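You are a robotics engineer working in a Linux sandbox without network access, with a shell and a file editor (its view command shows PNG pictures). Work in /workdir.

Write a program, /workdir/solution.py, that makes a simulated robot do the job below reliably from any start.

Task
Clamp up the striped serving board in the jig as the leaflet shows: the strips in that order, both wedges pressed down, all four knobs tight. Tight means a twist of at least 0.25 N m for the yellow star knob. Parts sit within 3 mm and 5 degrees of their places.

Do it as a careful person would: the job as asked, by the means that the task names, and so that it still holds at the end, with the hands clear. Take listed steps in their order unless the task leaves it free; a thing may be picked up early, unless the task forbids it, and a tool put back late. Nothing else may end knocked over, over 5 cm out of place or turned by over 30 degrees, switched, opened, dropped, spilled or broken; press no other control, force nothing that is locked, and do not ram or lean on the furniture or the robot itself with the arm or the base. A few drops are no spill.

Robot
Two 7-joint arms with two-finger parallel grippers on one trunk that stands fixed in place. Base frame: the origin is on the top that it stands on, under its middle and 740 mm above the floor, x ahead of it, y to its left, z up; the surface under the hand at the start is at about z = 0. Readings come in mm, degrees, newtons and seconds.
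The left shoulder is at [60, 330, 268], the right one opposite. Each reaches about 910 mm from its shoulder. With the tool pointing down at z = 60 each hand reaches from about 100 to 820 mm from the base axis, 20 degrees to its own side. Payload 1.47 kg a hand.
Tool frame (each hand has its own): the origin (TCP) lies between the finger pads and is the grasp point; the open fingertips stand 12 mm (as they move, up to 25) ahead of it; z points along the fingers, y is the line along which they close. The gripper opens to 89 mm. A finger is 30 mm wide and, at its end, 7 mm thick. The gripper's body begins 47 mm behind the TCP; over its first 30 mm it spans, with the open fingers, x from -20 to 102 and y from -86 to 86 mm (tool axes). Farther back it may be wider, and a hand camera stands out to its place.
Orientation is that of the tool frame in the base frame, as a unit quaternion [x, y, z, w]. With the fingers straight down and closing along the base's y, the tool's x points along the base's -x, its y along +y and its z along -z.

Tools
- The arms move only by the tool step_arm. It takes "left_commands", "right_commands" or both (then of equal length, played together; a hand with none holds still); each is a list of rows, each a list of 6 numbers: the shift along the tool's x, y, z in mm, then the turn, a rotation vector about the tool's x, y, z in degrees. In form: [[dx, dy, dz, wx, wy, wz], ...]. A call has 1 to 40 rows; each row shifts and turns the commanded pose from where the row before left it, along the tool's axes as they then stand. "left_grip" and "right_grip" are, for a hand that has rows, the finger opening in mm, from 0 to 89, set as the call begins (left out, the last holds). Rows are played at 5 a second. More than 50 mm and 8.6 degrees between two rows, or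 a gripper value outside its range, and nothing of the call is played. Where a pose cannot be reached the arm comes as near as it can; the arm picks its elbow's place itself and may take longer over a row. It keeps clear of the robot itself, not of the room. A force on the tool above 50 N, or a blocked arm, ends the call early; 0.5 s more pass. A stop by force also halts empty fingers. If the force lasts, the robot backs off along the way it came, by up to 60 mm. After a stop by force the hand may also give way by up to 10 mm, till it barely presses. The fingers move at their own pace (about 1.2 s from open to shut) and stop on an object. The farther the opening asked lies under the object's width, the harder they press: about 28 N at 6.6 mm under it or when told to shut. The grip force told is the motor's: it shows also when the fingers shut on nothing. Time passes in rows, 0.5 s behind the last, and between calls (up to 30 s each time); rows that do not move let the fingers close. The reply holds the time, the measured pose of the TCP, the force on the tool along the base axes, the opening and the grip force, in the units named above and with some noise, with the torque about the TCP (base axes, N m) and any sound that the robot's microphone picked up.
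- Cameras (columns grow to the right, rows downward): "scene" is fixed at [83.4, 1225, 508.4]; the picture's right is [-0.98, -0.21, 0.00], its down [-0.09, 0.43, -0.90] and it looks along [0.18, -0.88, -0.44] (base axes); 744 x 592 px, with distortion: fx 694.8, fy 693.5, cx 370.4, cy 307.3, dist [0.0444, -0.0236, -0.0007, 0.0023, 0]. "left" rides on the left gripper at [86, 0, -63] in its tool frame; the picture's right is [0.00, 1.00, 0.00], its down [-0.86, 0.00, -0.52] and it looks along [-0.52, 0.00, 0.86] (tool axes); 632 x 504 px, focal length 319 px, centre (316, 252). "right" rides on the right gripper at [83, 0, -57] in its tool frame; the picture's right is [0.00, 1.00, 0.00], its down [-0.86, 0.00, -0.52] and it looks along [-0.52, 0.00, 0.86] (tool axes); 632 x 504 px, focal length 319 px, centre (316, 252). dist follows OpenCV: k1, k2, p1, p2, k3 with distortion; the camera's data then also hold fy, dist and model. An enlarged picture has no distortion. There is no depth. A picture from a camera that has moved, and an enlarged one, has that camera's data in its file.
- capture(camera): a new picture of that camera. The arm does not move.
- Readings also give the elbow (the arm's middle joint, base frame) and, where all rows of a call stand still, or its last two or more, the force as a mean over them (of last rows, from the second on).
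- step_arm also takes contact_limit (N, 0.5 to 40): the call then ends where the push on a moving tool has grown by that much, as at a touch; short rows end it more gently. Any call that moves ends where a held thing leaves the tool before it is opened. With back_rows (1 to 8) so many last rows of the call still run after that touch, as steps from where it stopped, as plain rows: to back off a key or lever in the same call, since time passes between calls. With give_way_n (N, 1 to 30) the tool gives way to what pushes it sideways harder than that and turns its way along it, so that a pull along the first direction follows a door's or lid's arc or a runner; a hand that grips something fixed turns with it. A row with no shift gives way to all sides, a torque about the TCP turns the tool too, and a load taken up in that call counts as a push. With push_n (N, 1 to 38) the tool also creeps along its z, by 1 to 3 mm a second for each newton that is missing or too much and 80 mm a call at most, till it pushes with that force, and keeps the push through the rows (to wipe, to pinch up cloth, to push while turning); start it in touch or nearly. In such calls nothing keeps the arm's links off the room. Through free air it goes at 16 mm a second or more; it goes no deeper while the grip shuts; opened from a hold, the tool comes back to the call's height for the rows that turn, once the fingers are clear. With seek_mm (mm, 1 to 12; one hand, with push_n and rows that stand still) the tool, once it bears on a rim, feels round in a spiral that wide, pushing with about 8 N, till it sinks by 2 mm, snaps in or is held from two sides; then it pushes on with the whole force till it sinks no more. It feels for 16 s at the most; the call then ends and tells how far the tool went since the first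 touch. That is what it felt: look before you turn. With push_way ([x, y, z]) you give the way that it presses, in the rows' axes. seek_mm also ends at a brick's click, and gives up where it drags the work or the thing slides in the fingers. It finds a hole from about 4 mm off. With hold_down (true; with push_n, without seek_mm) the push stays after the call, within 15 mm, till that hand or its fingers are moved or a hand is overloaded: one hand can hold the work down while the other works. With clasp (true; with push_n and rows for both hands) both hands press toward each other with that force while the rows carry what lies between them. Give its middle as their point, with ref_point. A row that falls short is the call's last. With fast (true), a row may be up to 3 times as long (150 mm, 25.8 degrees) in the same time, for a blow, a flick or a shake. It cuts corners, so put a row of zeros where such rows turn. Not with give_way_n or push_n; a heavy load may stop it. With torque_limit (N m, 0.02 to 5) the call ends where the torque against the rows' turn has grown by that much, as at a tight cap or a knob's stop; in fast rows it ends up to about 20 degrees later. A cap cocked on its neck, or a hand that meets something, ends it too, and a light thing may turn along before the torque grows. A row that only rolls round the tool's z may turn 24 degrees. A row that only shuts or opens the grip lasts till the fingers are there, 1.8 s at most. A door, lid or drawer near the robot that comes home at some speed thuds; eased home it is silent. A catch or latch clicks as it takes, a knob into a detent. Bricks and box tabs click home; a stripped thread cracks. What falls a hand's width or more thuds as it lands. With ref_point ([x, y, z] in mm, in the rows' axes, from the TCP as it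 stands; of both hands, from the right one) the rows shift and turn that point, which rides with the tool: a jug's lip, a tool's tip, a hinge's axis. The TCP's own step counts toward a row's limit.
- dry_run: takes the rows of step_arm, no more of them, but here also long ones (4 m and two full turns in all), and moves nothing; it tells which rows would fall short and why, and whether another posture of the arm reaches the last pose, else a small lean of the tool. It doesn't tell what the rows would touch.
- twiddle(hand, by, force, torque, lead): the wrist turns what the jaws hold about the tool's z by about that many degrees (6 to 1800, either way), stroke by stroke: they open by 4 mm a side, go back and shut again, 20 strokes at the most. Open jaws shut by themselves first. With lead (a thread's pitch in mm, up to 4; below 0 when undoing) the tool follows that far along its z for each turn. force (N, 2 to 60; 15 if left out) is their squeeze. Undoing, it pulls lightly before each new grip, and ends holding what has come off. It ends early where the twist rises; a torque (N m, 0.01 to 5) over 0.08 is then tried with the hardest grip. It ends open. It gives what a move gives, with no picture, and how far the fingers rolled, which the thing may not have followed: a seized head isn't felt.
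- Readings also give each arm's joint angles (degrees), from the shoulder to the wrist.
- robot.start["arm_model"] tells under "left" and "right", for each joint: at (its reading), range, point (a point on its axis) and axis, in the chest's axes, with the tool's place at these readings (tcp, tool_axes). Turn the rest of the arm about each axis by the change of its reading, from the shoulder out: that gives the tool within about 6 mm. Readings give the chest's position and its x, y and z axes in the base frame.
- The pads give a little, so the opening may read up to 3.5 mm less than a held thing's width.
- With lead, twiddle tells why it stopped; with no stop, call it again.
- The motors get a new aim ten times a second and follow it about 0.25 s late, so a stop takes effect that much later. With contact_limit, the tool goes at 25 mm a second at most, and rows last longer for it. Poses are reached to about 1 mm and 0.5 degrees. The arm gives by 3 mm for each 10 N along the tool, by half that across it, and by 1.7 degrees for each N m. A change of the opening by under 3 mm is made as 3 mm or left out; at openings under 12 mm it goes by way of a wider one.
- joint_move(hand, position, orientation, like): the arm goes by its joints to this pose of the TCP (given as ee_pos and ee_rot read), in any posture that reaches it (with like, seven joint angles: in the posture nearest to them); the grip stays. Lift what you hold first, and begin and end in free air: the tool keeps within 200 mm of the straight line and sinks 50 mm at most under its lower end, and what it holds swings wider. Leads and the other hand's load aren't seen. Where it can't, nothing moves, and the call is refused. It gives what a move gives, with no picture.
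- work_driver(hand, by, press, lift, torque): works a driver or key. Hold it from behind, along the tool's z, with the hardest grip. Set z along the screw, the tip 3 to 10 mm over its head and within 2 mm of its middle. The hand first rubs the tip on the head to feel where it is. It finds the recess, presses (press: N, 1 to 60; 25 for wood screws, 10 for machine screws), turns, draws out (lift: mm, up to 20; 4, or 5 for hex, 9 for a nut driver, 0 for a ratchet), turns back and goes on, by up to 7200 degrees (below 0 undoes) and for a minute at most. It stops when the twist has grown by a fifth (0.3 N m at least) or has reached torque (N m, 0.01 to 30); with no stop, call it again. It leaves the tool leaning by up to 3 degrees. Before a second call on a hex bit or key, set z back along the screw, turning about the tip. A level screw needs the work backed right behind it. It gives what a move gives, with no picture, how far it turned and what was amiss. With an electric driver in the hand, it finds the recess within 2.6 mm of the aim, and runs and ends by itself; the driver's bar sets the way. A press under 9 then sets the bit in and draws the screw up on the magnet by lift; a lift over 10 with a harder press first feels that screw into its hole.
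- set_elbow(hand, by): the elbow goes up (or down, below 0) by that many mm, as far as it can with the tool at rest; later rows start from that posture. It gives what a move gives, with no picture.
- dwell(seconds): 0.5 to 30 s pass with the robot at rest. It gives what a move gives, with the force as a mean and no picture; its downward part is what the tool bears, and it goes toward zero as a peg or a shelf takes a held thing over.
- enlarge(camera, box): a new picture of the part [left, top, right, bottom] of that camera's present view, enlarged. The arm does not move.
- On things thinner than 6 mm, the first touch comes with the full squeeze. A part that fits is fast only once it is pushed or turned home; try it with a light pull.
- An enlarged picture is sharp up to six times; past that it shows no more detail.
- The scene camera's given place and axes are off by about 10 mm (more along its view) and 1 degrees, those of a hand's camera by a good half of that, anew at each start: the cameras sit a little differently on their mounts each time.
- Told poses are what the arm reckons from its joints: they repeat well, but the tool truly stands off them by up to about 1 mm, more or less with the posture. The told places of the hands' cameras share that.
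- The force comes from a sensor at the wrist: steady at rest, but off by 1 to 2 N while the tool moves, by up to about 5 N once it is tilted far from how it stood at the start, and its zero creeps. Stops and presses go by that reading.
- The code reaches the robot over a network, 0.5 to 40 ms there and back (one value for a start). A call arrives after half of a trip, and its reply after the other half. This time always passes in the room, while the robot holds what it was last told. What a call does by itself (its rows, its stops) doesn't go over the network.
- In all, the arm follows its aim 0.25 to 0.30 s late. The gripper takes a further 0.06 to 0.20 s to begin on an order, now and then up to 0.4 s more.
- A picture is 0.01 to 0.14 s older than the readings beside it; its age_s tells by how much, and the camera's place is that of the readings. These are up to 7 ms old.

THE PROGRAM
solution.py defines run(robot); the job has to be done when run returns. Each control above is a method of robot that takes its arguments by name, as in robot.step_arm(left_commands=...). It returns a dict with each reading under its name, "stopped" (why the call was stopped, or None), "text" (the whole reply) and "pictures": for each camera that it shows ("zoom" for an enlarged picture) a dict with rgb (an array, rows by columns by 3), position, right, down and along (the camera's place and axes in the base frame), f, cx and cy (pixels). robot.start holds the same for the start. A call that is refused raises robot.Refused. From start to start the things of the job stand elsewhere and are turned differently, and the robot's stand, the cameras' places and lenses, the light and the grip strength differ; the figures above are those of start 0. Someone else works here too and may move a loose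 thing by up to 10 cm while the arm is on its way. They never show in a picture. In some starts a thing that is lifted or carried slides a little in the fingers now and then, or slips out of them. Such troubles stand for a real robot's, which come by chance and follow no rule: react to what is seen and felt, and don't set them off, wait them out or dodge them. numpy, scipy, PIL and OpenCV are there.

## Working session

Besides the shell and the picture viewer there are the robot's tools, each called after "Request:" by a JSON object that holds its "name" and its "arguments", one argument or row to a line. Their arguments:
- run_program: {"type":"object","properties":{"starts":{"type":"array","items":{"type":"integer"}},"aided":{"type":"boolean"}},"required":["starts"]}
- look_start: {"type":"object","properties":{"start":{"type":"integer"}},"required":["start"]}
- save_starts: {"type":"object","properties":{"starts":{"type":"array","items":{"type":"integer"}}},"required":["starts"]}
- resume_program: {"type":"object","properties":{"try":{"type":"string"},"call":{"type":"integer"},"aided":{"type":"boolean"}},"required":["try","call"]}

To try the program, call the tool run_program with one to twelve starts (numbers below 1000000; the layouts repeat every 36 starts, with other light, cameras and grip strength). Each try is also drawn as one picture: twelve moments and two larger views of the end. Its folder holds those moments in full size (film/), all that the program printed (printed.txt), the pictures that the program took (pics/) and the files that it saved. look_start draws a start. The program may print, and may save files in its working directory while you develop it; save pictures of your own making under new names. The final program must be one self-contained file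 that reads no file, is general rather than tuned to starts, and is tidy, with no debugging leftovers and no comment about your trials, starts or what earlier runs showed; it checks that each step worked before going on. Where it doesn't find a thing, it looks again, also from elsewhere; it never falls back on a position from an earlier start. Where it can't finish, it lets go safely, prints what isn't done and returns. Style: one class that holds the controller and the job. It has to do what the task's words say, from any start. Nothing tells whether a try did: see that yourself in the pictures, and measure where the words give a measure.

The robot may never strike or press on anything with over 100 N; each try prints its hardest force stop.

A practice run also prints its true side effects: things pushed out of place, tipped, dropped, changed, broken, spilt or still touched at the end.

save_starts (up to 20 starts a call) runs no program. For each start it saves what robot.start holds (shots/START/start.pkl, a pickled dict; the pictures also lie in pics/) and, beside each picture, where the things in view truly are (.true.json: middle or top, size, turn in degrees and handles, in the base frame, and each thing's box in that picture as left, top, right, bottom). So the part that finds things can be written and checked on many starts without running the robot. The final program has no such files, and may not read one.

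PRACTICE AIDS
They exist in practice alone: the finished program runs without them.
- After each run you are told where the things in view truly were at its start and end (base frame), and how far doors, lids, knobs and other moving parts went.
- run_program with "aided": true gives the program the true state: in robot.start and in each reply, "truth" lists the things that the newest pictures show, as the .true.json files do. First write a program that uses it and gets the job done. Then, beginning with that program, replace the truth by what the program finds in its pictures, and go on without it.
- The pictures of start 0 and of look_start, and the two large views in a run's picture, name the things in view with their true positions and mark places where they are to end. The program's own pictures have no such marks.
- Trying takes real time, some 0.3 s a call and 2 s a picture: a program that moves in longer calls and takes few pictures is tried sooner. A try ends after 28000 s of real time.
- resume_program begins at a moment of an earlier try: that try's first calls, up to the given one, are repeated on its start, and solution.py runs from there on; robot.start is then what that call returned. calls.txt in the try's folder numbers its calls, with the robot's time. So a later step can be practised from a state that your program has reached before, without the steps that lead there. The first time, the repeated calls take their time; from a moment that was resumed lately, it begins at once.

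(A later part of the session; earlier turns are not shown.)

```bash
cd /workdir; sed -n 1,500p src/g_job.py
```

```text
# ---------------------------------------------------------------- the controller and the job

# Where to try next, in the jig's frame, when a part catches on its way in.
ALONG_RAILS = [(x, 0) for x in (3, -3, 6, -6, 9, -9)]
ROUND_GUIDE = [(0, -2), (0, 2), (1.5, 0), (-1.5, 0), (0, -4), (0, 4), (3, 0), (-3, 0), (0, -6), (0, 6)]
ROUND_STUD = np.vstack([ring(2.5, (90, 270, 30, 210, 150, 330), 0),
                        ring(5.0, (90, 270, 45, 225, 135, 315, 0, 180), 0)])[:, :2]


class BoardClamper:
    """Works with one hand at a time, while the other one waits at its side."""

    def __init__(self, robot):
        self.robot, self.state = robot, dict(robot.start)
        chest = pose(np.transpose(self.state["chest axes"]), self.state["chest position"])
        self.arms = {}
        for hand in HANDS:
            model, picture = self.state["arm_model"][hand], self.state["pictures"][hand]
            axes = np.transpose([picture["right"], picture["down"], picture["along"]])
            self.arms[hand] = Record(
                at=np.array(model["at"]), range=np.array(model["range"]), zeros=np.zeros(7),
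                point=moved(chest, model["point"]), axis=np.array(model["axis"]) @ chest[:3, :3].T,
                tool=chest @ pose(np.transpose(model["tool_axes"]), model["tcp"]),
                mount=inv(self.told(hand)) @ pose(axes, picture["position"]))
        self.room = leaflet_boxes(shift(545), 2400)  # wherever it may stand, till it is seen
        self.hand, self.loads, self.aim, self.setbacks = HANDS[0], {}, shift(), []
        self.jig, self.loose, self.placed, self.knobs = None, [], [], {}

    # ------------------------------------------------------------ readings and plain moves

    @property
    def load(self):
        return self.loads.get(self.hand)

    def told(self, hand):
        return pose(Rotation.from_quat(self.state[hand + "_ee_rot"]).as_matrix(),
                    self.state[hand + "_ee_pos"])

    def tool(self, hand=None):
        hand = hand or self.hand
        arm = self.arms[hand]
        return self.told(hand) @ tool_error(arm, self.state[hand + "_joint angles"], arm.zeros)

    def reading(self, name):
        return np.array(self.state[f"{self.hand}_{name}"])

    def call(self, control, **arguments):
        """Runs a control and returns why it stopped, if it did."""
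        try:
            reply = getattr(self.robot, control)(**arguments)
        except self.robot.Refused:
            return "refused"
        self.state.update(reply)
        if self.load and ("left the tool" in (reply.get("stopped") or "")
                          or self.reading("opening") < self.load.width - 4):
            del self.loads[self.hand]
            raise RuntimeError("the part slipped out of the fingers")
        return reply.get("stopped") or ""

    def play(self, rows, **options):
        """Plays the rows; false if something stopped them."""
        return not any(self.call("step_arm", **{self.hand + "_commands": rows[first:first + 40]},
                                 **options) for first in range(0, len(rows), 40))

    def grip(self, opening):
        self.play([STILL], **{self.hand + "_grip": float(min(opening, 89))})

    def move(self, *frames, step=25, **options):
        return self.play(rows_along([self.tool(), *frames], step, 8) + [STILL], **options)

    def reach(self, *frames, exact=True):
        """Moves through free air to the last of the frames; where it can't, it backs off."""
        start = frames[-2] if len(frames) > 1 else self.tool()
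        for _ in range(3):
            free = self.move(*frames)
            frames = frames[-1:]
            distance, angle = apart(self.tool(), frames[0])
            if not free or max(distance, 2 * angle) < (1.5 if exact else 6) or distance > 40:
                break
        if not free or distance > 6 or angle > 3:
            if apart(self.tool(), start)[0] < 150:
                self.move(start)
            raise RuntimeError("the arm fell short" if free else "the arm met something")

    def rise(self, height):
        self.reach(raised(self.tool(), height), exact=False)

    def feel(self, target, force, slow, step=2):
        """Moves toward the target till it touches, slowly at the end; the distance left."""
        way = self.tool()[:3, 3] - target[:3, 3]
        if norm(way) < slow + 5 or self.move(shift(*way * slow / norm(way)) @ target,
                                             step=5, contact_limit=force):
            self.move(target, step=step, contact_limit=force)
        return (self.tool()[:3, 3] - target[:3, 3]) @ way / norm(way)

    # ------------------------------------------------------------ moving about the room

    def surroundings(self, hand, margin=0):
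        """The room and the rest of the robot, as they stand while this hand works."""
        other = other_hand(hand)
        tool, joints = self.tool(other), self.state[other + "_joint angles"]
        if other == self.hand:
            tool = self.parking(other)
            joints = inverse(self.arms[other], tool)[0]
        return (self.room + stand_boxes([arm.point[0] for arm in self.arms.values()], margin)
                + arm_boxes(self.arms[other], joints, margin)
                + grown(carried(tool, hand_boxes(self.state[other + "_opening"])), margin))

    def covers(self, but=None, hand=None, margin=0):
        """Everything above the table that a hand can meet or that can hide a part from it."""
        boxes = self.surroundings(hand or self.hand, margin)
        if self.jig is not None:
            boxes += carried(self.jig, JIG)
        for part in self.loose + self.placed:
            if part is not but:
                boxes += carried(part.frame, part.kind.boxes)
        for holder, load in self.loads.items():
            if holder != self.hand and load is not but:
                boxes += carried(self.tool(holder) @ load.held, load.kind.boxes)
        return boxes

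    def obstacles(self, but=None, hand=None, ground=0, margin=SELF_MARGIN):
        """The covers and the table; a higher ground allows for things that lie there unseen."""
        return self.covers(but, hand, margin) + carried(shift(z=ground), [TABLE])

    def body(self):
        """The hand with its load, in the tool's frame."""
        load = carried(self.load.held, self.load.kind.boxes) if self.load else []
        return hand_boxes(self.reading("opening")) + load

    def route(self, goal, ways):
        """The nearest pair of exits from the hand and the goal with a clear way of the joints between."""
        arm, body = self.arms[self.hand], self.body()
        close, obstacles = (self.obstacles(ground=30, margin=SELF_MARGIN - less) for less in (0, 10))
        ends = product(*([end for way in ways for end in exits(arm, frame, joints, body, close, way)]
                         for frame, joints in ((self.tool(), self.reading("joint angles")),
                                               (goal, inverse(arm, goal)[0][0]))))
        ends = sorted(ends, key=lambda pair: pair[0].length + pair[1].length)
        for margin in (20, 8):
            roomy = [pair for pair in ends if min(pair[0].room, pair[1].room) > margin - 10]
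            for first, last in roomy[::1 + len(roomy) // 150]:
                postures = sweep(first.joints, last.joints)
                if (clearance(forward(arm, postures)[0], body, obstacles).min() > margin
                        and clearance(link_spots(arm, postures)[:, 4:], [cube(36)], obstacles).min() > 0):
                    return first, last
        return None

    def travel(self, goal, detour=True):
        """Goes up, across by the joints, and down; by way of the open middle if need be."""
        self.aim = goal
        distance, angle = apart(self.tool(), goal)
        if norm((goal - self.tool())[:2, 3]) > 10 or angle > 10:
            ends = self.route(goal, UP) or self.route(goal, UP + OUTWARD)
            if not ends and not detour:
                raise RuntimeError("there is no way there")
            if not ends:
                side = np.sign(self.arms[self.hand].point[0][1])
                self.travel(shift(350, 80 * side, 330) @ downward(180), False)
                return self.travel(goal, False)
            if ends[0].length:
                self.reach(ends[0].frame, exact=False)
            self.swing(ends[1])
        if max(apart(self.tool(), goal)) > 1.5:
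            self.reach(goal)

    def swing(self, end):
        """Goes by the joints in short hops, which keep to the way that was checked."""
        arm, joints = self.arms[self.hand], self.reading("joint angles")
        hops = np.linspace(joints, end.joints, int(abs(end.joints - joints)[:6].max() / 50) + 2)
        for first, last in zip(hops, hops[1:]):
            frames = forward(arm, sweep(first, last))[0]
            goal = end.frame if np.array_equal(last, hops[-1]) else frames[-1]
            told = goal @ inv(tool_error(arm, last, arm.zeros))
            stopped = self.call("joint_move", hand=self.hand, position=told[:3, 3].tolist(),
                                orientation=Rotation.from_matrix(told[:3, :3]).as_quat().tolist(),
                                like=last.tolist())
            if stopped == "refused":
                way = [*frames[4:-1:4], goal]
                rows = rows_along([self.tool(), *way], 200, 45)
                if "fall short" in self.robot.dry_run(**{self.hand + "_commands": rows})["text"]:
                    raise RuntimeError("the robot is in its own way")
                self.reach(*way, exact=False)
            elif stopped:
                raise RuntimeError("the arm met something")

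    def parking(self, hand):
        """Out to the side and a little back, where the shoulder's bulge is out of the way."""
        x, y, _ = self.arms[hand].point[0]
        return shift(x, y, 500) @ turn(z=115 * np.sign(y)) @ shift(370) @ downward()

    def use(self, hand):
        if hand != self.hand:
            self.travel(self.parking(self.hand))
            self.hand = hand

    def pose_costs(self, hand, frames, body, margin):
        """What it costs a hand to go to each of the frames; infinite if it can't be there."""
        obstacles = self.obstacles(hand=hand, ground=min(margin, 25), margin=max(24 - margin, 10))
        costs = np.where(clearance(frames, body, obstacles) > margin, 0.0, np.inf)
        free = np.isfinite(costs)
        if free.any():
            costs[free] += reach_costs(self.arms[hand], frames[free], obstacles)
        return costs + self.blame(hand, frames) + [
            np.dot(apart(self.tool(hand), frame), (1 / 500, 1 / 150)) for frame in frames]

    def blame(self, hand, frames):
        """Costs for those of the frames at or under which there has been trouble before."""
        counts = np.zeros(len(frames))
        for failed, aim in self.setbacks:
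            alike = (frames[:, :3, :3] * aim[:3, :3]).sum((1, 2)) > 2.9
            near = norm((frames - aim)[:, :2, 3], axis=1) < 20
            counts += alike * near * (1 if failed == hand else 0.5)
        return 4 * counts ** 2

    def go_to_any(self, frames, opening, height):
        """Takes an empty hand to this height over the handiest of the frames, and returns that."""
        for hand, limit in ((self.hand, 5), (other_hand(self.hand), 9), (self.hand, 12)):
            costs = self.pose_costs(hand, raised(np.array(frames), height), hand_boxes(opening), 3)
            if costs.min() < limit:
                self.use(hand)
                self.grip(opening)
                self.travel(raised(frames[costs.argmin()], height))
                return frames[costs.argmin()]
        raise RuntimeError("neither hand gets there")

    # ------------------------------------------------------------ looking

    def look(self):
        self.call("capture", camera=self.hand)
        picture = self.state["pictures"][self.hand]
        view = make_view(picture, self.tool(), self.arms[self.hand].mount, self.reading("opening"))
        view.hand, view.told, view.joints = self.hand, self.told(self.hand), self.reading("joint angles")
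        return view

    def share_shown(self, hand, tool, points, planes):
        """The share of the points that the open hand's camera would show from this pose."""
        picture = self.robot.start["pictures"][hand]
        camera = tool @ self.arms[hand].mount
        local = moved(inv(camera), points)
        field = 0.92 * np.array([picture["cx"], picture["cy"]]) / picture["f"]
        body = self.body() if self.load else hand_boxes(89)
        fingers = box_planes(carried(tool, body[:7] + body[11:]))
        return np.mean((abs(local[:, :2]) < field * local[:, 2:]).all(1)
                       & ~hidden(camera[:3, 3], points, np.vstack([fingers, planes])))

    def look_at(self, points, distance, but=None, unlike=(), stay=False):
        """A view of the points, from another side than the views given as unlike.

        The other hand takes it if it sees much better, unless this one is to stay at work.
        """
        middle, options, loaded = points.mean(0), [], bool(self.load)
        for hand, toll in ((self.hand, 0), (other_hand(self.hand), 3)):
            if toll and (stay or loaded or any(cost < toll + 2 for cost, _, _ in options)):
                break
            frames, costs = outlooks(self.arms[hand].mount, middle, distance * np.array([1, 1.25, 1.6]))
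            costs += self.pose_costs(hand, frames, self.body() if loaded else hand_boxes(89), 25)
            for view in unlike:
                sides = [eye / norm(eye, axis=-1, keepdims=True) for eye in (
                    (frames @ self.arms[hand].mount)[:, :3, 3] - middle, view.camera[:3, 3] - middle)]
                costs += 5 * np.maximum(1 - norm(sides[0] - sides[1], axis=1) / 0.6, 0)
            planes = box_planes(self.covers(but, hand))
            options += [(toll + costs[k] + 8 - 8 * self.share_shown(hand, frames[k], points, planes),
                         hand, frames[k]) for k in np.argsort(costs)[:40] if np.isfinite(costs[k])]
        for _, hand, frame in sorted(options, key=lambda option: option[0])[:4]:
            try:
                self.use(hand)
                self.travel(frame)
                if not loaded and self.reading("opening") < 85:
                    self.grip(89)
                return self.look()
            except RuntimeError as trouble:
                if loaded and not self.load:
                    raise
                print(f"Looking from elsewhere: {trouble}.")
        raise RuntimeError("there is nowhere to look from")

    def look_over(self, x, y, distance, **options):
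        steps = np.array([-0.3, 0, 0.3]) * distance
        return self.look_at(grid(x + steps, y + steps, 65.0).reshape(-1, 3), distance, **options)

    def find_jig(self):
        """Looks over the table till the jig shows, and returns the views taken."""
        views = []
        for y in (100, -150, 400, -400):
            views.append(self.look_over(380, y * (1 if self.hand == "left" else -1), 440))
            self.jig = outline_jig(views, (400, 0), (400, 700), 5)
            if self.jig is not None:
                return views
        raise RuntimeError("the jig isn't to be seen")

    def calibrate(self, views):
        """Finds how this hand's camera and joints sit, from the jig's screws in views that differ widely."""
        screws, hand, arm = moved(self.jig, SCREWS + (0, 0, 2)), self.hand, self.arms[self.hand]
        frames = np.concatenate([outlooks(arm.mount, screws.mean(0) + (0, aside, 0), (200, 290, 400))[0]
                                 for aside in (-130, 0, 130)])
        planes, costs = box_planes(self.covers()), self.pose_costs(hand, frames, hand_boxes(89), 40)
        frames = [frame for frame, cost in zip(frames, costs)
                  if cost < 4 and self.share_shown(hand, frame, screws, planes) > 0.6]
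        for _ in range(min(len(frames), 9)):
            self.travel(max(frames, key=lambda frame: min(
                np.dot(apart(view.tool, frame), (1, 2)) for view in views)))
            views.append(self.look())
        for slack in (18, 8, 4):
            jig, agreed = fit_screws(views, self.jig, slack, arm=arm)
            self.jig = jig @ turn(z=0 if guides_side(views, jig) > 0 else 180)
        if agreed < 20:
            raise RuntimeError("too few of the jig's screws were found")

    def track_jig(self, *views, guess=None):
        """Follows the jig, which is loose, by its screws; false if the views don't settle it."""
        jig, covers = self.jig if guess is None else guess, self.covers()
        covers = covers + carried(self.tool(), self.body()[11:]) if guess is None else []
        for slack in (6,) if guess is None else (14, 5):
            jig, agreed = fit_screws(views, jig, slack, covers)
        distance, angle = apart(self.jig, jig)
        if agreed < (2 if distance < 3 and angle < 1 else 4):
            return False
        for part in self.placed:
            part.frame = jig @ inv(self.jig) @ part.frame
        self.jig = jig
        return True

    def refind_jig(self):
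        """Looks at the whole jig from farther and farther off till its place is settled."""
        views = []
        for distance in (280, 360, 440):
            screws = moved(self.jig, SCREWS + (0, 0, 2))
            views.append(self.look_at(screws, distance, unlike=views, stay=True))
            if self.track_jig(views[-1]):
                return
            jig = outline_jig(views, self.jig[:2, 3], (340, 340), 4)
            if jig is not None and self.track_jig(
                    *views, guess=jig @ turn(z=180 * (apart(jig, self.jig)[1] > 90))):
                return
        raise RuntimeError("the jig's screws aren't to be seen")

    def hover(self, frame):
        """Takes the hand to a pose in the jig's frame and sees that the jig is where it was."""
        self.travel(self.jig @ frame)
        if not self.track_jig(self.look()):
            self.refind_jig()
            self.travel(self.jig @ frame)

    def notice(self, view):
        """Brings the list of loose parts up to date with a view."""
        for part in list(self.loose):
            covers = self.covers(part)
            if silhouette(part.kind, part.frame, view, box_planes(own_hand(view) + covers))[2] > 0.6:
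                fit = fit_part(part.kind, part.frame, [view], covers, 9)
                distance = apart(view.camera, fit.frame)[0]
                if fit.agreement < 0.5:
                    self.forget(part)
                elif fit.score > 0.7 and distance < part.distance:
                    part.frame, part.distance = fit.frame, distance
        for group in FAMILIES:
            while any([self.recognise(view, group, outline)
                       for outline in blobs(view, group, self.covers())]):
                pass

    def forget(self, part):
        self.loose = [other for other in self.loose if other is not part]

    def recognise(self, view, group, outline):
        """Lists the part that makes an outline, if there is one."""
        x, y, _ = onto(view, outline, 10).mean(0)
        if not (-100 < x < 750 and abs(y - self.jig[1, 3]) < 680
                and norm(view.camera[:3, 3] - (x, y, 0)) < 750):
            return False
        covers = self.covers()
        part = best_fit([(kind, frame) for kind in KINDS if kind.colour in group
                         for frame in guesses(kind, view, outline)], [view], covers)
        solid = covers[len(self.room):]
        if part.score < 0.68 or clearance(part.frame, part.kind.boxes, solid)[0] < -6:
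            return False
        part.distance = apart(view.camera, part.frame)[0]
        self.loose.append(part)
        return True

    def surplus(self, kind):
        return sum(part.kind is kind for part in self.loose + self.placed) - kind.count

    def missing(self, kinds):
        return [kind for kind in kinds if self.surplus(kind) < 0]

    def heap_choices(self, kind, view, spot, reach):
        """Guesses for a fallen part, told apart from the listed things of its colour."""
        alike = [box for part in self.loose + self.placed if family(part.kind) == family(kind)
                 for box in carried(part.frame, part.kind.boxes)]
        frames = heap_guesses(kind, view, spot, reach, self.surroundings(view.hand) + alike)
        return [(kind, frame) for frame in frames]

    def scan(self, x, y, kinds):
        """Looks round a spot for parts on the table, then for these kinds on top of things."""
        view = self.look_over(x, y, 330)
        self.notice(view)
        for kind in kinds:
            if self.missing([kind]):
                for _, frame in self.heap_choices(kind, view, (x, y), 200)[:1]:
                    self.inspect(Record(kind=kind, frame=frame))

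    def search(self, kinds):
        """Looks round the table till all parts of these kinds are listed."""
        for part in list(self.loose):
            if (self.surplus(part.kind) > 0 and part.distance > 0
                    and family(part.kind) in map(family, self.missing(kinds))):
                self.inspect(part)
        for x, ys in ((130, (200, -200, 0, 450, -450)), (400, (400, -400, 0))):
            for y in ys:
                if self.missing(kinds):
                    self.scan(x, self.jig[1, 3] + y, kinds)

    def survey(self):
        for self.hand in HANDS:
            self.rise(max(380 - self.tool()[2, 3], 1))
        for self.hand in HANDS[::-1]:
            self.travel(self.parking(self.hand))
        views, calibrated = self.find_jig(), []
        beyond = carried(shift(y=self.jig[1, 3]), BEYOND)
        self.room = self.room[:1] + beyond
        for hand in sorted(HANDS, key=lambda hand: hand != self.hand):
            self.use(hand)
            side = 1 if hand == "left" else -1
            own = [self.look_over(330, self.jig[1, 3] + side * 330, 440, stay=True)]
            own += [view for view in views if view.hand == hand]
            self.calibrate(own)
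            calibrated += own
            foot = find_leaflet(calibrated, self.jig)
            if foot is not None:
                self.room = leaflet_boxes(foot) + beyond
            for view in own:
                self.notice(view)
        self.search(KINDS)

    def inspect(self, part):
        """Looks closely at a loose part, from two sides unless it is plain how it lies."""
        points = moved(part.frame, np.vstack([corners(box) for box in part.kind.boxes]))
        if not any(lies_as(part.kind, part.frame, rest) for rest in part.kind.rests):
            points[:, 2] = np.maximum(points[:, 2], BOARD + 2)
        kinds, views = [kind for kind in KINDS if family(kind) == family(part.kind)], []
        while len(views) < 2:
            views.append(self.look_at(points, 140 + part.kind.size.max() / 2, part, views, bool(views)))
            outline = project(views[-1], moved(part.frame, part.kind.points))
            fit = best_fit([(part.kind, part.frame)] + [
                (kind, frame) for kind in kinds for frame in guesses(kind, views[-1], outline)],
                views, self.covers(part))
            plain = fit.score > 0.8 and any(lies_as(fit.kind, fit.frame, rest) for rest in fit.kind.rests)
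            if plain and fit.kind.long:
                break
        self.forget(part)
        if not plain:
            choices = [choice for kind in self.missing(kinds)
                       for choice in self.heap_choices(kind, views[0], part.frame[:2, 3], 70)]
            aslant = best_fit(choices + [(fit.kind, fit.frame)], views, self.covers(), ASLANT)
            if aslant.score > fit.score + 0.08 and (
                    aslant.kind.long or clearance(aslant.frame, aslant.kind.boxes, self.covers())[0] < 4):
                fit = aslant
        if fit.score > 0.6:
            fit.distance = 0
            self.loose.append(fit)
        self.notice(views[-1])

    def check(self, kind, goal, slack):
        """Sees that a part of this kind is at its place in the jig, and lists it."""
        points = moved(self.jig @ goal, np.vstack([corners(box) for box in kind.boxes]))
        points[:, 2] = max(points[:, 2].max(), BOARD) + 2
        views = []
        while len(views) < 3:
            views.append(self.look_at(points, 260, unlike=views))
            if not self.track_jig(views[-1]):
                self.refind_jig()
            fit = fit_part(kind, self.jig @ goal, views[-1:], self.covers(), 6)
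            miss = abs(untwist(inv(self.jig @ goal) @ fit.frame))
            if fit.agreement > 0.6 and (miss < (3, slack, 3, 3, 3, slack)).all():
                self.placed.append(Record(kind=kind, frame=self.jig @ goal))
                return
        raise RuntimeError(f"the {kind.name} isn't in its place")

    # ------------------------------------------------------------ planning a part's way

    def pick_costs(self, hand, part, frame):
        """The costs of a part's grasps; close by the robot, those that it may just allow count too."""
        own = part.kind.grasps.cost + self.blame(hand, frame @ part.kind.grasps.frame)
        costs = np.full(len(own), np.inf)
        troubles = sum(norm((aim - frame)[:2, 3]) < 40 for _, aim in self.setbacks)
        daring = frame[0, 3] < 260 and troubles < 2
        for less, toll in ((0, 0), (5, 8), (12, 14))[:3 if daring else 1]:
            if costs.min() > toll:
                obstacles = self.obstacles(part, hand, margin=SELF_MARGIN - less)
                costs = np.minimum(costs, grasp_costs(self.arms[hand], part.kind, frame, obstacles,
                                                      own + toll, 7))
        return costs

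    def place_costs(self, hand, part, goal, costs):
        """For each of the kind's twins, the costs of its grasps with the part set into the jig."""
        kind, obstacles = part.kind, self.obstacles(part, hand)
        if kind is KNOB:
            angle = self.stroke_range(hand, goal[:2, 3])[1]
            upright = (kind.grasps.frame[:, 2, 2] < -0.999) & (angle > 0)
```

```bash
cd /workdir; sed -n 500,1000p src/g_job.py
```

```text
            upright = (kind.grasps.frame[:, 2, 2] < -0.999) & (angle > 0)
            costs = np.where(upright, costs + 288 / max(angle, 1) - 1, np.inf)
        if kind is OAK:
            ahead = -inv(kind.grasps.frame)[:, 0, 3]
            costs = costs + abs(ahead - 45) / 45
        return np.array([grasp_costs(self.arms[hand], kind, frame, obstacles,
                                     costs + self.blame(hand, frame @ kind.grasps.frame), 5)
                         for frame in self.jig @ goal @ np.array(kind.twins)])

    def direct_plan(self, part, frame, goal):
        """The best way for one hand to take a part that lies at frame to its goal."""
        plans = []
        for hand in HANDS:
            costs = self.place_costs(hand, part, goal, self.pick_costs(hand, part, frame))
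            twin, grasp = np.unravel_index(costs.argmin(), costs.shape)
            plans.append(Record(part=part, hand=hand, grasp=grasp, twin=part.kind.twins[twin],
                                cost=costs.min() + 0.6 * (hand != self.hand)))
        return min(plans, key=lambda plan: plan.cost)

    def free_spots(self, part, rest):
        """Frames on the table where a part could lie with room round it, handy ones first."""
        places = product(range(160, 521, 30), self.jig[1, 3] + np.arange(-540, 541, 30))
        turns = np.array([turn(z=yaw) @ rest for yaw in range(0, 360, 30)])
        frames = np.concatenate([shift(x, y) @ turns for x, y in places])
        room = clearance(frames, part.kind.boxes, self.covers(part, margin=SELF_MARGIN))
        costs = norm(frames[:, :2, 3] - (330, self.jig[1, 3] / 2), axis=1) / 8 - np.minimum(room, 45)
        spots = []
        for k in np.argsort(costs):
            if room[k] > 20 and all(np.dot(apart(frames[k], spot), (1, 1.5)) > 100 for spot in spots):
                spots.append(frames[k])
                if len(spots) == 20:
                    break
        return spots

    def onward_cost(self, part, spot, goal, number):
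        """What it costs to get a part from a spot to its goal, or else to an earlier landing."""
        kind, cost = part.kind, self.direct_plan(part, spot, goal).cost
        if cost > 20 and number:
            righting = np.any([landing_grasps(kind.grasps, landing, kind.twins)
                               for landing in kind.landings[:number]], 0)
            picks = min(self.pick_costs(hand, part, spot)[righting].min(initial=20) for hand in HANDS)
            cost = 20 + picks / 2
        return cost

    def landing_plan(self, part, goal, number, limit):
        """The best way to give a part this landing elsewhere, at an onward cost under a limit."""
        best, weighed = Record(cost=np.inf), 0
        picks = {hand: self.pick_costs(hand, part, part.frame) for hand in HANDS}
        obstacles = {hand: self.obstacles(part, hand) for hand in HANDS}
        for spot in self.free_spots(part, part.kind.landings[number]):
            ways = [(grasp_costs(self.arms[hand], part.kind, spot @ twin, obstacles[hand],
                                 picks[hand], 7), hand, twin)
                    for hand, twin in product(HANDS, part.kind.twins)]
            costs, hand, twin = min(ways, key=lambda way: way[0].min())
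            if costs.min() < best.cost - 4:
                onward, weighed = self.onward_cost(part, spot, goal, number), weighed + 1
                if onward < limit:
                    best = cheapest([best, Record(part=part, hand=hand, grasp=costs.argmin(),
                                                  spot=spot @ twin, cost=costs.min() + onward + 3)])
            if best.cost < 9 or weighed == 10:
                break
        return best

    def relay_plan(self, part, goal):
        """The way to the best landing that a part can be given, if that brings it any further."""
        for number, landing in enumerate(part.kind.landings[:1 if part.kind.long else None]):
            if lies_as(part.kind, part.frame, landing):
                limit = self.onward_cost(part, part.frame, goal, number) - 0.5
                return self.landing_plan(part, goal, number, limit)
            best = self.landing_plan(part, goal, number, np.inf)
            if np.isfinite(best.cost):
                break
        return best

    def aside_plan(self, part):
        """The best way just to take a part up; a bar by its end, which leaves room for a hand-over."""
        toll = 4 * (abs(part.kind.grasps.frame[:, 0, 3]) < 55) * part.kind.long
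        costs = np.array([self.pick_costs(hand, part, part.frame) + toll for hand in HANDS])
        hand, grasp = np.unravel_index(costs.argmin(), costs.shape)
        return Record(part=part, hand=HANDS[hand], grasp=grasp, cost=costs.min() + 30)

    def plan(self, kind, goal):
        """What to do next to get a part of this kind to its goal; one on top of things goes first."""
        parts = [part for part in self.loose if part.kind is kind]
        parts = [part for part in parts
                 if not any(lies_as(kind, part.frame, rest) for rest in kind.rests)] or parts
        if not parts:
            raise RuntimeError(f"no {kind.name} is to be seen")
        plans = [self.direct_plan(part, part.frame, goal) for part in parts]
        best = min(plans, key=lambda plan: plan.cost - (plan.part.distance == 0))
        unsure = [plan for plan in plans if plan.part.distance > 0]
        if best.cost < 7 or unsure:
            return best if best.cost < 7 else min(unsure, key=lambda plan: plan.cost)
        if all(np.isinf(self.place_costs(hand, best.part, goal, kind.grasps.cost).min())
               for hand in HANDS):
            raise RuntimeError(f"neither hand gets to the {kind.name}'s place")
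        best = cheapest([best] + [self.relay_plan(part, goal) for part in parts])
        if np.isfinite(best.cost):
            return best
        neighbours = [other for other in self.loose if other.kind in PARTS and any(
            clearance(part.frame, kind.boxes, carried(other.frame, other.kind.boxes))[0] < 25
            for part in parts)]
        return cheapest([best] + [self.aside_plan(part) for part in neighbours])

    # ------------------------------------------------------------ handling parts

    def take(self, part, number):
        """Shuts the fingers on a part with one of its kind's grasps, after a last look."""
        kind = part.kind
        grasp, width = kind.grasps.frame[number], kind.grasps.width[number]
        room = clearance(withdrawn(part.frame @ grasp, 8), hand_boxes(width + 7),
                         self.obstacles(part, margin=0))[0]
        self.grip(width + 7 + 2 * np.clip(room - 3, 0, 5))
        self.travel(withdrawn(part.frame @ grasp, 55))
        view = self.look()
        fit = fit_part(kind, part.frame, [view], self.covers(part), 6, (4, 4, 0.3, 0.2, 0.2, 4))
        part.distance = np.inf
        if fit.agreement < 0.55 or max(apart(fit.frame, part.frame)) > 5:
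            raise RuntimeError(f"the {kind.name} isn't where it was seen")
        self.reach(withdrawn(part.frame @ grasp, 40))
        if self.feel(part.frame @ grasp, 6, 25) > 3:
            raise RuntimeError("the fingers met something")
        self.grip(width - 8)
        felt = self.reading("opening") + 0.15
        if kind in STRIPS and abs(kind.size[1:].sum() - width - felt) < min(abs(width - felt), 1):
            part.frame, part.distance = part.frame @ turn(x=90), 0
            raise RuntimeError(f"the {kind.name} lies on another face than it seemed to")
        if abs(width - felt) > 2.5:
            raise RuntimeError(f"the fingers didn't shut on the {kind.name}")
        if kind in STRIPS + (OAK,) and not self.loads and sharpest_step(part.frame, self.look()) > max(
                0.125, 1.5 * sharpest_step(part.frame, view)):
            raise RuntimeError(f"the {kind.name} has moved along its length")
        offset = untwist(inv(self.tool()) @ part.frame @ grasp) * (1, 0, 1, 0, 1, 0)
        self.forget(part)
        self.loads[self.hand] = Record(kind=kind, width=width, held=twist(offset) @ inv(grasp))

    def lift(self):
        """Takes the load up, and a little aside first if it lies close by the robot's stand."""
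        frames = np.array([shift(*way) @ self.tool() for way in ring(15, range(0, 360, 45), 8)])
        frames = [raised(self.tool(), 8), *frames[clearance(frames, self.body(), self.covers()) > 3]]
        stand = stand_boxes([arm.point[0] for arm in self.arms.values()], 0)
        best = frames[np.minimum(clearance(raised(frames, 30), self.body(), stand), 12).argmax()]
        self.reach(best, raised(best, 47), exact=False)

    def release(self, spare, height=60):
        """Opens the fingers by this much and takes them away from the load."""
        self.grip(self.loads.pop(self.hand).width + spare)
        self.reach(withdrawn(self.tool(), height), exact=False)

    def put_down(self, spot):
        target, kind = spot @ inv(self.load.held), self.load.kind
        self.travel(raised(target, 55))
        if self.feel(raised(target, -5), 5, 25) > 22:
            raise RuntimeError("something lies in the way")
        self.loose.append(Record(kind=kind, frame=spot, distance=np.inf))
        self.release(12)

    def put_aside(self):
        """Lays the load on a free spot, its usual way up if the grasp allows that."""
        load = self.load
        for rest in load.kind.landings:
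            spots = np.reshape([spot @ twin for spot in self.free_spots(load, rest)
                                for twin in load.kind.twins], (-1, 4, 4))
            tools = raised(spots @ inv(load.held), 8)
            costs = (self.pose_costs(self.hand, tools, hand_boxes(load.width + 12), 3)
                     + np.where(tools[:, 2, 2] < -0.55, 1 + tools[:, 2, 2], np.inf))
            if np.isfinite(costs).any():
                return self.put_down(spots[costs.argmin()])
        raise RuntimeError(f"there is nowhere to put the {load.kind.name}")

    def drag(self, part):
        """Draws a part that the fingers can't get round into the open, with their tips on its top."""
        others, boxes = self.covers(part, margin=SELF_MARGIN), part.kind.boxes
        ways = np.concatenate([ring(length, range(0, 360, 20), 0) for length in (30, 55)])
        rooms = np.array([clearance([shift(*way * share) @ part.frame for share in np.arange(7) / 6],
                                    boxes, others) for way in ways])
        free = rooms.min(1) > min(rooms[0, 0] - 1, 4)
        way = ways[np.argmax(np.where(free, np.minimum(rooms[:, -1], 24), -99)
                             - abs(ways @ part.frame[:3, 1]) / 20)]
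        x, y, _ = part.frame[:3, 3]
        top = shift(x, y, moved(part.frame, part.kind.points)[:, 2].max() + fingertip(0))
        start = self.go_to_any([shift(*share * way) @ top @ downward(yaw) for share in (0, 0.1)
                                for yaw in range(0, 360, 30)], 0, 8)
        part.distance = np.inf
        if abs(self.feel(raised(start, -6), 2, 14) - 6) < 5:
            self.play([STILL] * 3, push_n=5)
            self.move(shift(*way) @ self.tool(), step=4, push_n=5)
            part.frame = shift(*way) @ part.frame
        self.rise(60)

    def hand_over(self):
        """Passes a bar that lay on its side to the other hand, which grips its other two faces."""
        giver, taker, load, kind = self.hand, other_hand(self.hand), self.load, self.load.kind
        lean = turn(x=-45 * np.sign(self.arms[giver].point[0][1]))
        tools = np.array([shift(380, 0, 250) @ turn(z=yaw) @ lean @ downward(camera)
                          @ shift(*-load.held[:3, 3]) for yaw in (0, -25, 25) for camera in (0, 180)])
        usual = kind.rests[0] @ np.array(kind.twins)[:, None] @ kind.grasps.frame
        grasps = np.where(usual[..., 2, 2].min(0) < -0.95, kind.grasps.cost, np.inf)
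        obstacles, body = self.obstacles(hand=taker), grown(hand_boxes(load.width + 20), 30)
        costs = np.array([
            grasp_costs(self.arms[taker], kind, tool @ load.held, obstacles + carried(tool, body),
                        grasps + cost + self.blame(taker, tool @ load.held @ kind.grasps.frame), 17)
            for tool, cost in zip(tools, self.pose_costs(giver, tools, self.body(), 20))])
        if np.isinf(costs.min()):
            raise RuntimeError(f"the {kind.name} can't be handed over")
        meeting, grasp = np.unravel_index(costs.argmin(), costs.shape)
        self.travel(tools[meeting])
        load.frame, self.hand = self.tool() @ load.held, taker
        self.take(load, grasp)
        self.hand = giver
        self.release(20)
        self.use(taker)

    def fetch(self, kind, goal):
        """Brings a part over its goal in the jig; returns the goal turned as the part is held."""
        for _ in range(14):
            if not any(part.kind is kind for part in self.loose):
                self.search([kind])
            plan = self.plan(kind, goal)
            part = plan.part
            if np.isfinite(plan.cost):
                self.use(plan.hand)
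            if part.distance > 0:
                self.inspect(part)
                continue
            if np.isinf(plan.cost):
                self.drag(part)
                continue
            self.take(part, plan.grasp)
            self.lift()
            if hasattr(plan, "twin"):
                self.hover(raised(goal @ plan.twin @ inv(self.load.held), 70))
                return goal @ plan.twin
            if hasattr(plan, "spot"):
                self.put_down(plan.spot)
                continue
            if part.kind.long and abs(self.load.held[1, 2]) > 0.7:
                self.hand_over()
            self.put_aside()
        raise RuntimeError(f"the {kind.name} couldn't be brought to the jig")

    def lower(self, goal, offset, start, depth):
        """Lowers the load from this height at an offset from its goal; how high it catches.

        A bar that catches at one end hardly pushes back but twists in the fingers.
        """
        target = self.jig @ shift(*offset) @ goal @ inv(self.load.held)
        self.reach(raised(target, start))
        self.play([STILL] * 2)
        torque, mouth = self.reading("torque"), depth - 6
        height = self.feel(raised(target, mouth), 5, start) + mouth
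        self.play([STILL] * 2)
        if height > mouth + 1.5 or norm(self.reading("torque") - torque) > 0.15:
            return height
        return self.feel(raised(target, -4), 5, start) - 4

    def insert(self, goal, depth, offsets):
        """Lowers the load into a seat of this depth; where it catches, tries beside it.

        If it stops a little high everywhere, it has slid down in the fingers.
        """
        start, tried = depth + 8, []
        for offset in [(0, 0), *offsets]:
            height = self.lower(goal, offset, start, depth)
            if height < depth / 4:
                return
            tried.append((height, tuple(offset)))
            start = max(height, depth) + 5
            self.rise(start - height)
            if len(tried) > 2 and min(tried)[0] < 7:
                break
        height, offset = min(tried)
        if height > 7 or self.lower(goal, offset, start, depth) > 7:
            raise RuntimeError(f"the {self.load.kind.name} doesn't go in")

    def recover(self):
        """Gets the hands clear and empty after something went wrong, and looks for lost parts."""
        if not self.load:
            self.grip(self.reading("opening") + 8)
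        self.move(withdrawn(self.tool(), np.clip(150 - self.tool()[2, 3], 30, 150)))
        x, y = self.tool()[:2, 3]
        for hand in sorted(self.loads, key=lambda hand: hand != self.hand):
            self.use(hand)
            self.put_aside()
        if self.jig is not None:
            self.scan(np.clip(x, 130, 500), np.clip(y, self.jig[1, 3] - 500, self.jig[1, 3] + 500), PARTS)
            self.search(PARTS)

    # ------------------------------------------------------------ the steps of the job

    def lay_strip(self, number):
        """Sets a strip down with room for a finger, then pushes it against the others."""
        kind = STRIPS[number]
        width = kind.size[1]
        back = FENCE - sum(strip.size[1] for strip in STRIPS[:number + 1])
        goal = shift(0, back + width / 2, FLOOR + kind.size[2] / 2)
        spot = shift(y=-18) @ goal
        strip = next((part for part in self.loose if part.kind is kind and any(
            np.less(apart(self.jig @ goal, part.frame @ twin), (21, 4)).all() for twin in kind.twins)), None)
        if not strip:
            self.insert(self.fetch(kind, spot), 12, ALONG_RAILS)
            self.release(5)
        tips, thickness = (BOARD - 6.5, 7.2) if number == len(STRIPS) - 1 else (FLOOR + 4, 13.3)
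        behind = self.jig @ shift(0, back - 22 - thickness, tips + fingertip(0))
        self.forget(strip)
        behind = self.go_to_any([behind @ downward(yaw) for yaw in (0, 180)], 0, 55)
        if self.feel(behind, 5, 30) > 3:
            raise RuntimeError("there is no room behind the strip")
        toward = self.jig[:3, 1]
        for _ in range(3):
            gap = self.feel(shift(*26 * toward) @ behind, 7, 30) - 4
            self.reach(shift(*-5 * toward) @ self.tool())
            if gap < 1.5:
                break
        self.rise(60)
        self.check(kind, goal, 2.5)

    def lay_pressure_bar(self):
        back = FENCE - sum(strip.size[1] for strip in STRIPS)
        goal = shift(0, back - 10, FLOOR + 12)
        self.insert(self.fetch(PRESSURE_BAR, shift(y=-6) @ goal), 12, ALONG_RAILS)
        self.reach(raised(self.tool(), 2))
        self.feel(shift(*10 * self.jig[:3, 1]) @ self.tool(), 8, 12)
        self.release(12)
        self.check(PRESSURE_BAR, goal, 2.5)

    def set_wedge(self, x):
        goal = shift(x, -78.5, 58)
        self.insert(self.fetch(WEDGE, shift(0, -1, 4) @ goal), 30, ROUND_GUIDE)
        self.release(10)
        self.check(WEDGE, raised(goal, 1), 5)

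    def press_wedge(self, x):
        top = self.jig @ shift(x, -78.5, 88 + fingertip(0))
        top = self.go_to_any([top @ downward(yaw) for yaw in range(0, 360, 90)], 0, 25)
        self.feel(raised(top, -4), 6, 30)
        self.play([STILL] * 8, push_n=36)
        height = self.tool()[2, 3] - top[2, 3]
        self.play([[0, 0, -7, 0, 0, 0]] * 5)
        if height > 3:
            raise RuntimeError("the wedge doesn't go down")

    def lay_oak_bar(self, x):
        goal = shift(x, 0, BOARD + 9) @ turn(z=90)
        self.insert(self.fetch(OAK, goal), 28, ROUND_STUD)
        self.release(12)
        self.check(OAK, goal, 3)

    def stroke_range(self, hand, stud):
        """The first tool pose and the angle of the longest stroke that a hand has at a stud."""
        arm = self.arms[hand]
        frames = np.array([shift(*stud) @ downward(yaw) for yaw in range(0, 360, 18)])
        tools = raised(self.jig @ frames, BOARD + 48)
        joints, costs = inverse(arm, tools)
        room = clearance(tools, hand_boxes(54), self.surroundings(hand, SELF_MARGIN))
        free = (costs < 4) & (abs(joints[:, 6]) < 164) & (room > 8)
        order = np.argsort(joints[:, 6] * (arm.axis[6] @ arm.tool[:3, 2]))
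        best = max((run[free[run]] for run in np.split(order, np.flatnonzero(~free[order]))), key=len)
        return (frames[best[0]], 36 * ((len(best) - 1) // 2)) if len(best) else (None, 0)

    def roll(self, angle, step=24, **options):
        count = max(int(np.ceil(abs(angle) / step)), 1)
        return self.play([[0, 0, 0, 0, 0, float(angle / count)]] * count, **options)

    def start_knob(self, stud):
        """Seats a knob on a stud and turns it till a light pull shows that the thread holds."""
        self.fetch(KNOB, shift(*stud, STUD_TOP + 11))
        for x, y in [(0, 0), *ROUND_STUD]:
            first, angle = self.stroke_range(self.hand, stud)
            middle = self.load.held[:3, 3]
            seat = shift(x, y, STUD_TOP + 11) @ first @ shift(*-middle)
            self.travel(raised(self.jig @ seat, 12))
            if self.feel(raised(self.jig @ seat, -10), 4, 16, step=1) < 1.5:
                self.load.held = self.load.held @ shift(z=8) @ turn(y=180)
                raise RuntimeError("the knob is upside down")
            self.roll(angle, 24 if norm(middle[:2]) < 1.5 else 8.2, push_n=5, ref_point=middle.tolist())
            if not self.play([[0, 0, -1, 0, 0, 0]] * 8, contact_limit=4):
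                break
            self.hover(raised(inv(self.jig) @ self.tool(), 60))
        else:
            raise RuntimeError("the knob's thread doesn't catch")
        self.grip(self.loads.pop(self.hand).width + 10)
        self.knobs[stud] = Record(hand=self.hand, turned=angle, offset=np.zeros(3))
        self.placed.append(Record(kind=KNOB, frame=self.jig @ shift(*stud, STUD_TOP + 7)))

    def round_knob(self, stud, share):
        """Sets the open fingers round a knob, this share into the stroke; returns the stroke's angle."""
        knob = self.knobs[stud]
        first, angle = self.stroke_range(knob.hand, stud)
        middle = max(STUD_TOP + 10 - PITCH * knob.turned / 360, BOARD + 29)
        frame = shift(*knob.offset) @ raised(first, middle + fingertip(35.5)) @ turn(z=share * angle)
        if self.hand == knob.hand and norm((self.tool() - self.jig @ frame)[:3, 3]) < 8:
            rolled = (untwist(inv(self.jig @ first) @ self.tool())[5] + 30) % 360 - 30
            self.roll(share * angle - rolled)
            self.reach(self.jig @ frame)
        else:
            self.use(knob.hand)
            self.hover(raised(frame, 70))
            self.grip(46)
            self.reach(raised(self.jig @ frame, 28))
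            if self.feel(self.jig @ frame, 6, 28) > 3:
                raise RuntimeError("the fingers met something")
        return angle

    def run_down(self, stud, limit=None):
        """Turns a knob down its stud, by so many degrees in all or till it meets the bar."""
        knob = self.knobs[stud]
        for _ in range(40):
            if limit and knob.turned >= limit:
                return self.rise(50)
            angle = self.round_knob(stud, 0)
            angle = min(angle, limit - knob.turned) if limit else angle
            self.grip(26)
            if abs(self.reading("opening") - 36) > 2.5:
                raise RuntimeError("the fingers didn't shut on the knob")
            start = inv(self.jig) @ self.tool()
            knob.offset += start[:3, 1] * (start[:2, 1] @ (start[:2, 3] - stud - knob.offset[:2]))
            free = self.roll(angle, push_n=3, torque_limit=0.15)
            knob.turned += angle if free else untwist(inv(self.jig @ start) @ self.tool())[5] % 360
            self.grip(46)
            if not free and knob.turned > 1500:
                return self.rise(50)
        raise RuntimeError("the knob doesn't come down")

    def tighten(self, stud):
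        """Twists a knob till it resists, and returns how its lobes are then turned."""
        for _ in range(6):
            angle = self.round_knob(stud, 0.5)
            if "torque asked" in self.call("twiddle", hand=self.hand, by=min(angle / 2, 108),
                                           force=40, torque=0.4, lead=PITCH):
                self.rise(70)
                seat = self.jig @ shift(*stud, BOARD + 29)
                fit = best_fit([(KNOB, seat @ turn(z=yaw)) for yaw in (0, 24, 48)], [self.look()], [])
                return untwist(inv(seat) @ fit.frame)[5]
        raise RuntimeError("the knob doesn't get tight")

    def tighten_all(self):
        """Goes round the knobs till they have stopped turning, since the work settles under them."""
        angles = np.array([self.tighten(stud) for stud in STUDS])
        for _ in range(3):
            before, angles = angles, np.array([self.tighten(stud) for stud in STUDS])
            if abs((angles - before + 36) % 72 - 36).max() < 12:
                break

    def attempt(self, name, step, *arguments):
        """Does a step, and tidies up and tries again where it goes wrong; false if it stays undone."""
        for setbacks in range(10):
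            try:
                if setbacks:
                    self.recover()
                step(*arguments)
                return True
            except RuntimeError as trouble:
                print(f"{name}: {trouble}.")
                self.setbacks.append((self.hand, self.aim))
        return False

    def finish(self):
        """Lets go of whatever is held, on top of what lies under it if need be, and stands back."""
        for self.hand in sorted(HANDS, key=lambda hand: hand != self.hand):
            if self.load:
                self.feel(raised(self.tool(), -self.tool()[2, 3]), 4, 120)
                self.release(12)
            self.grip(self.reading("opening") + 8)
            self.travel(self.parking(self.hand))

    def steps(self):
        return ([("Finding the jig and the parts", self.survey)]
                + [(f"Laying strip {k + 1}", self.lay_strip, k) for k in range(len(STRIPS))]
                + [("Laying the pressure bar", self.lay_pressure_bar)]
                + [("Setting a wedge", self.set_wedge, x) for x in GUIDES]
                + [("Pressing a wedge", self.press_wedge, x) for x in GUIDES]
                + [("Laying an oak bar", self.lay_oak_bar, x) for x in (-96, 96)]
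                + [step for x in (-96, 96) for step in (
                    ("Starting a knob", self.start_knob, (x, -108)),
                    ("Running a knob down", self.run_down, (x, -108), 1400),
                    ("Starting a knob", self.start_knob, (x, 108)),
                    ("Running a knob down", self.run_down, (x, 108)),
                    ("Running a knob down", self.run_down, (x, -108)))]
                + [("Pressing a wedge again", self.press_wedge, x) for x in GUIDES]
                + [("Tightening the knobs", self.tighten_all)])

    def work(self):
        steps = self.steps()
        while steps and self.attempt(*steps[0]):
            steps.pop(0)
        if steps:
            print("Not done:", "; ".join(step[0].lower() for step in steps))
        self.attempt("Standing back", self.finish)


def run(robot):
    BoardClamper(robot).work()
```

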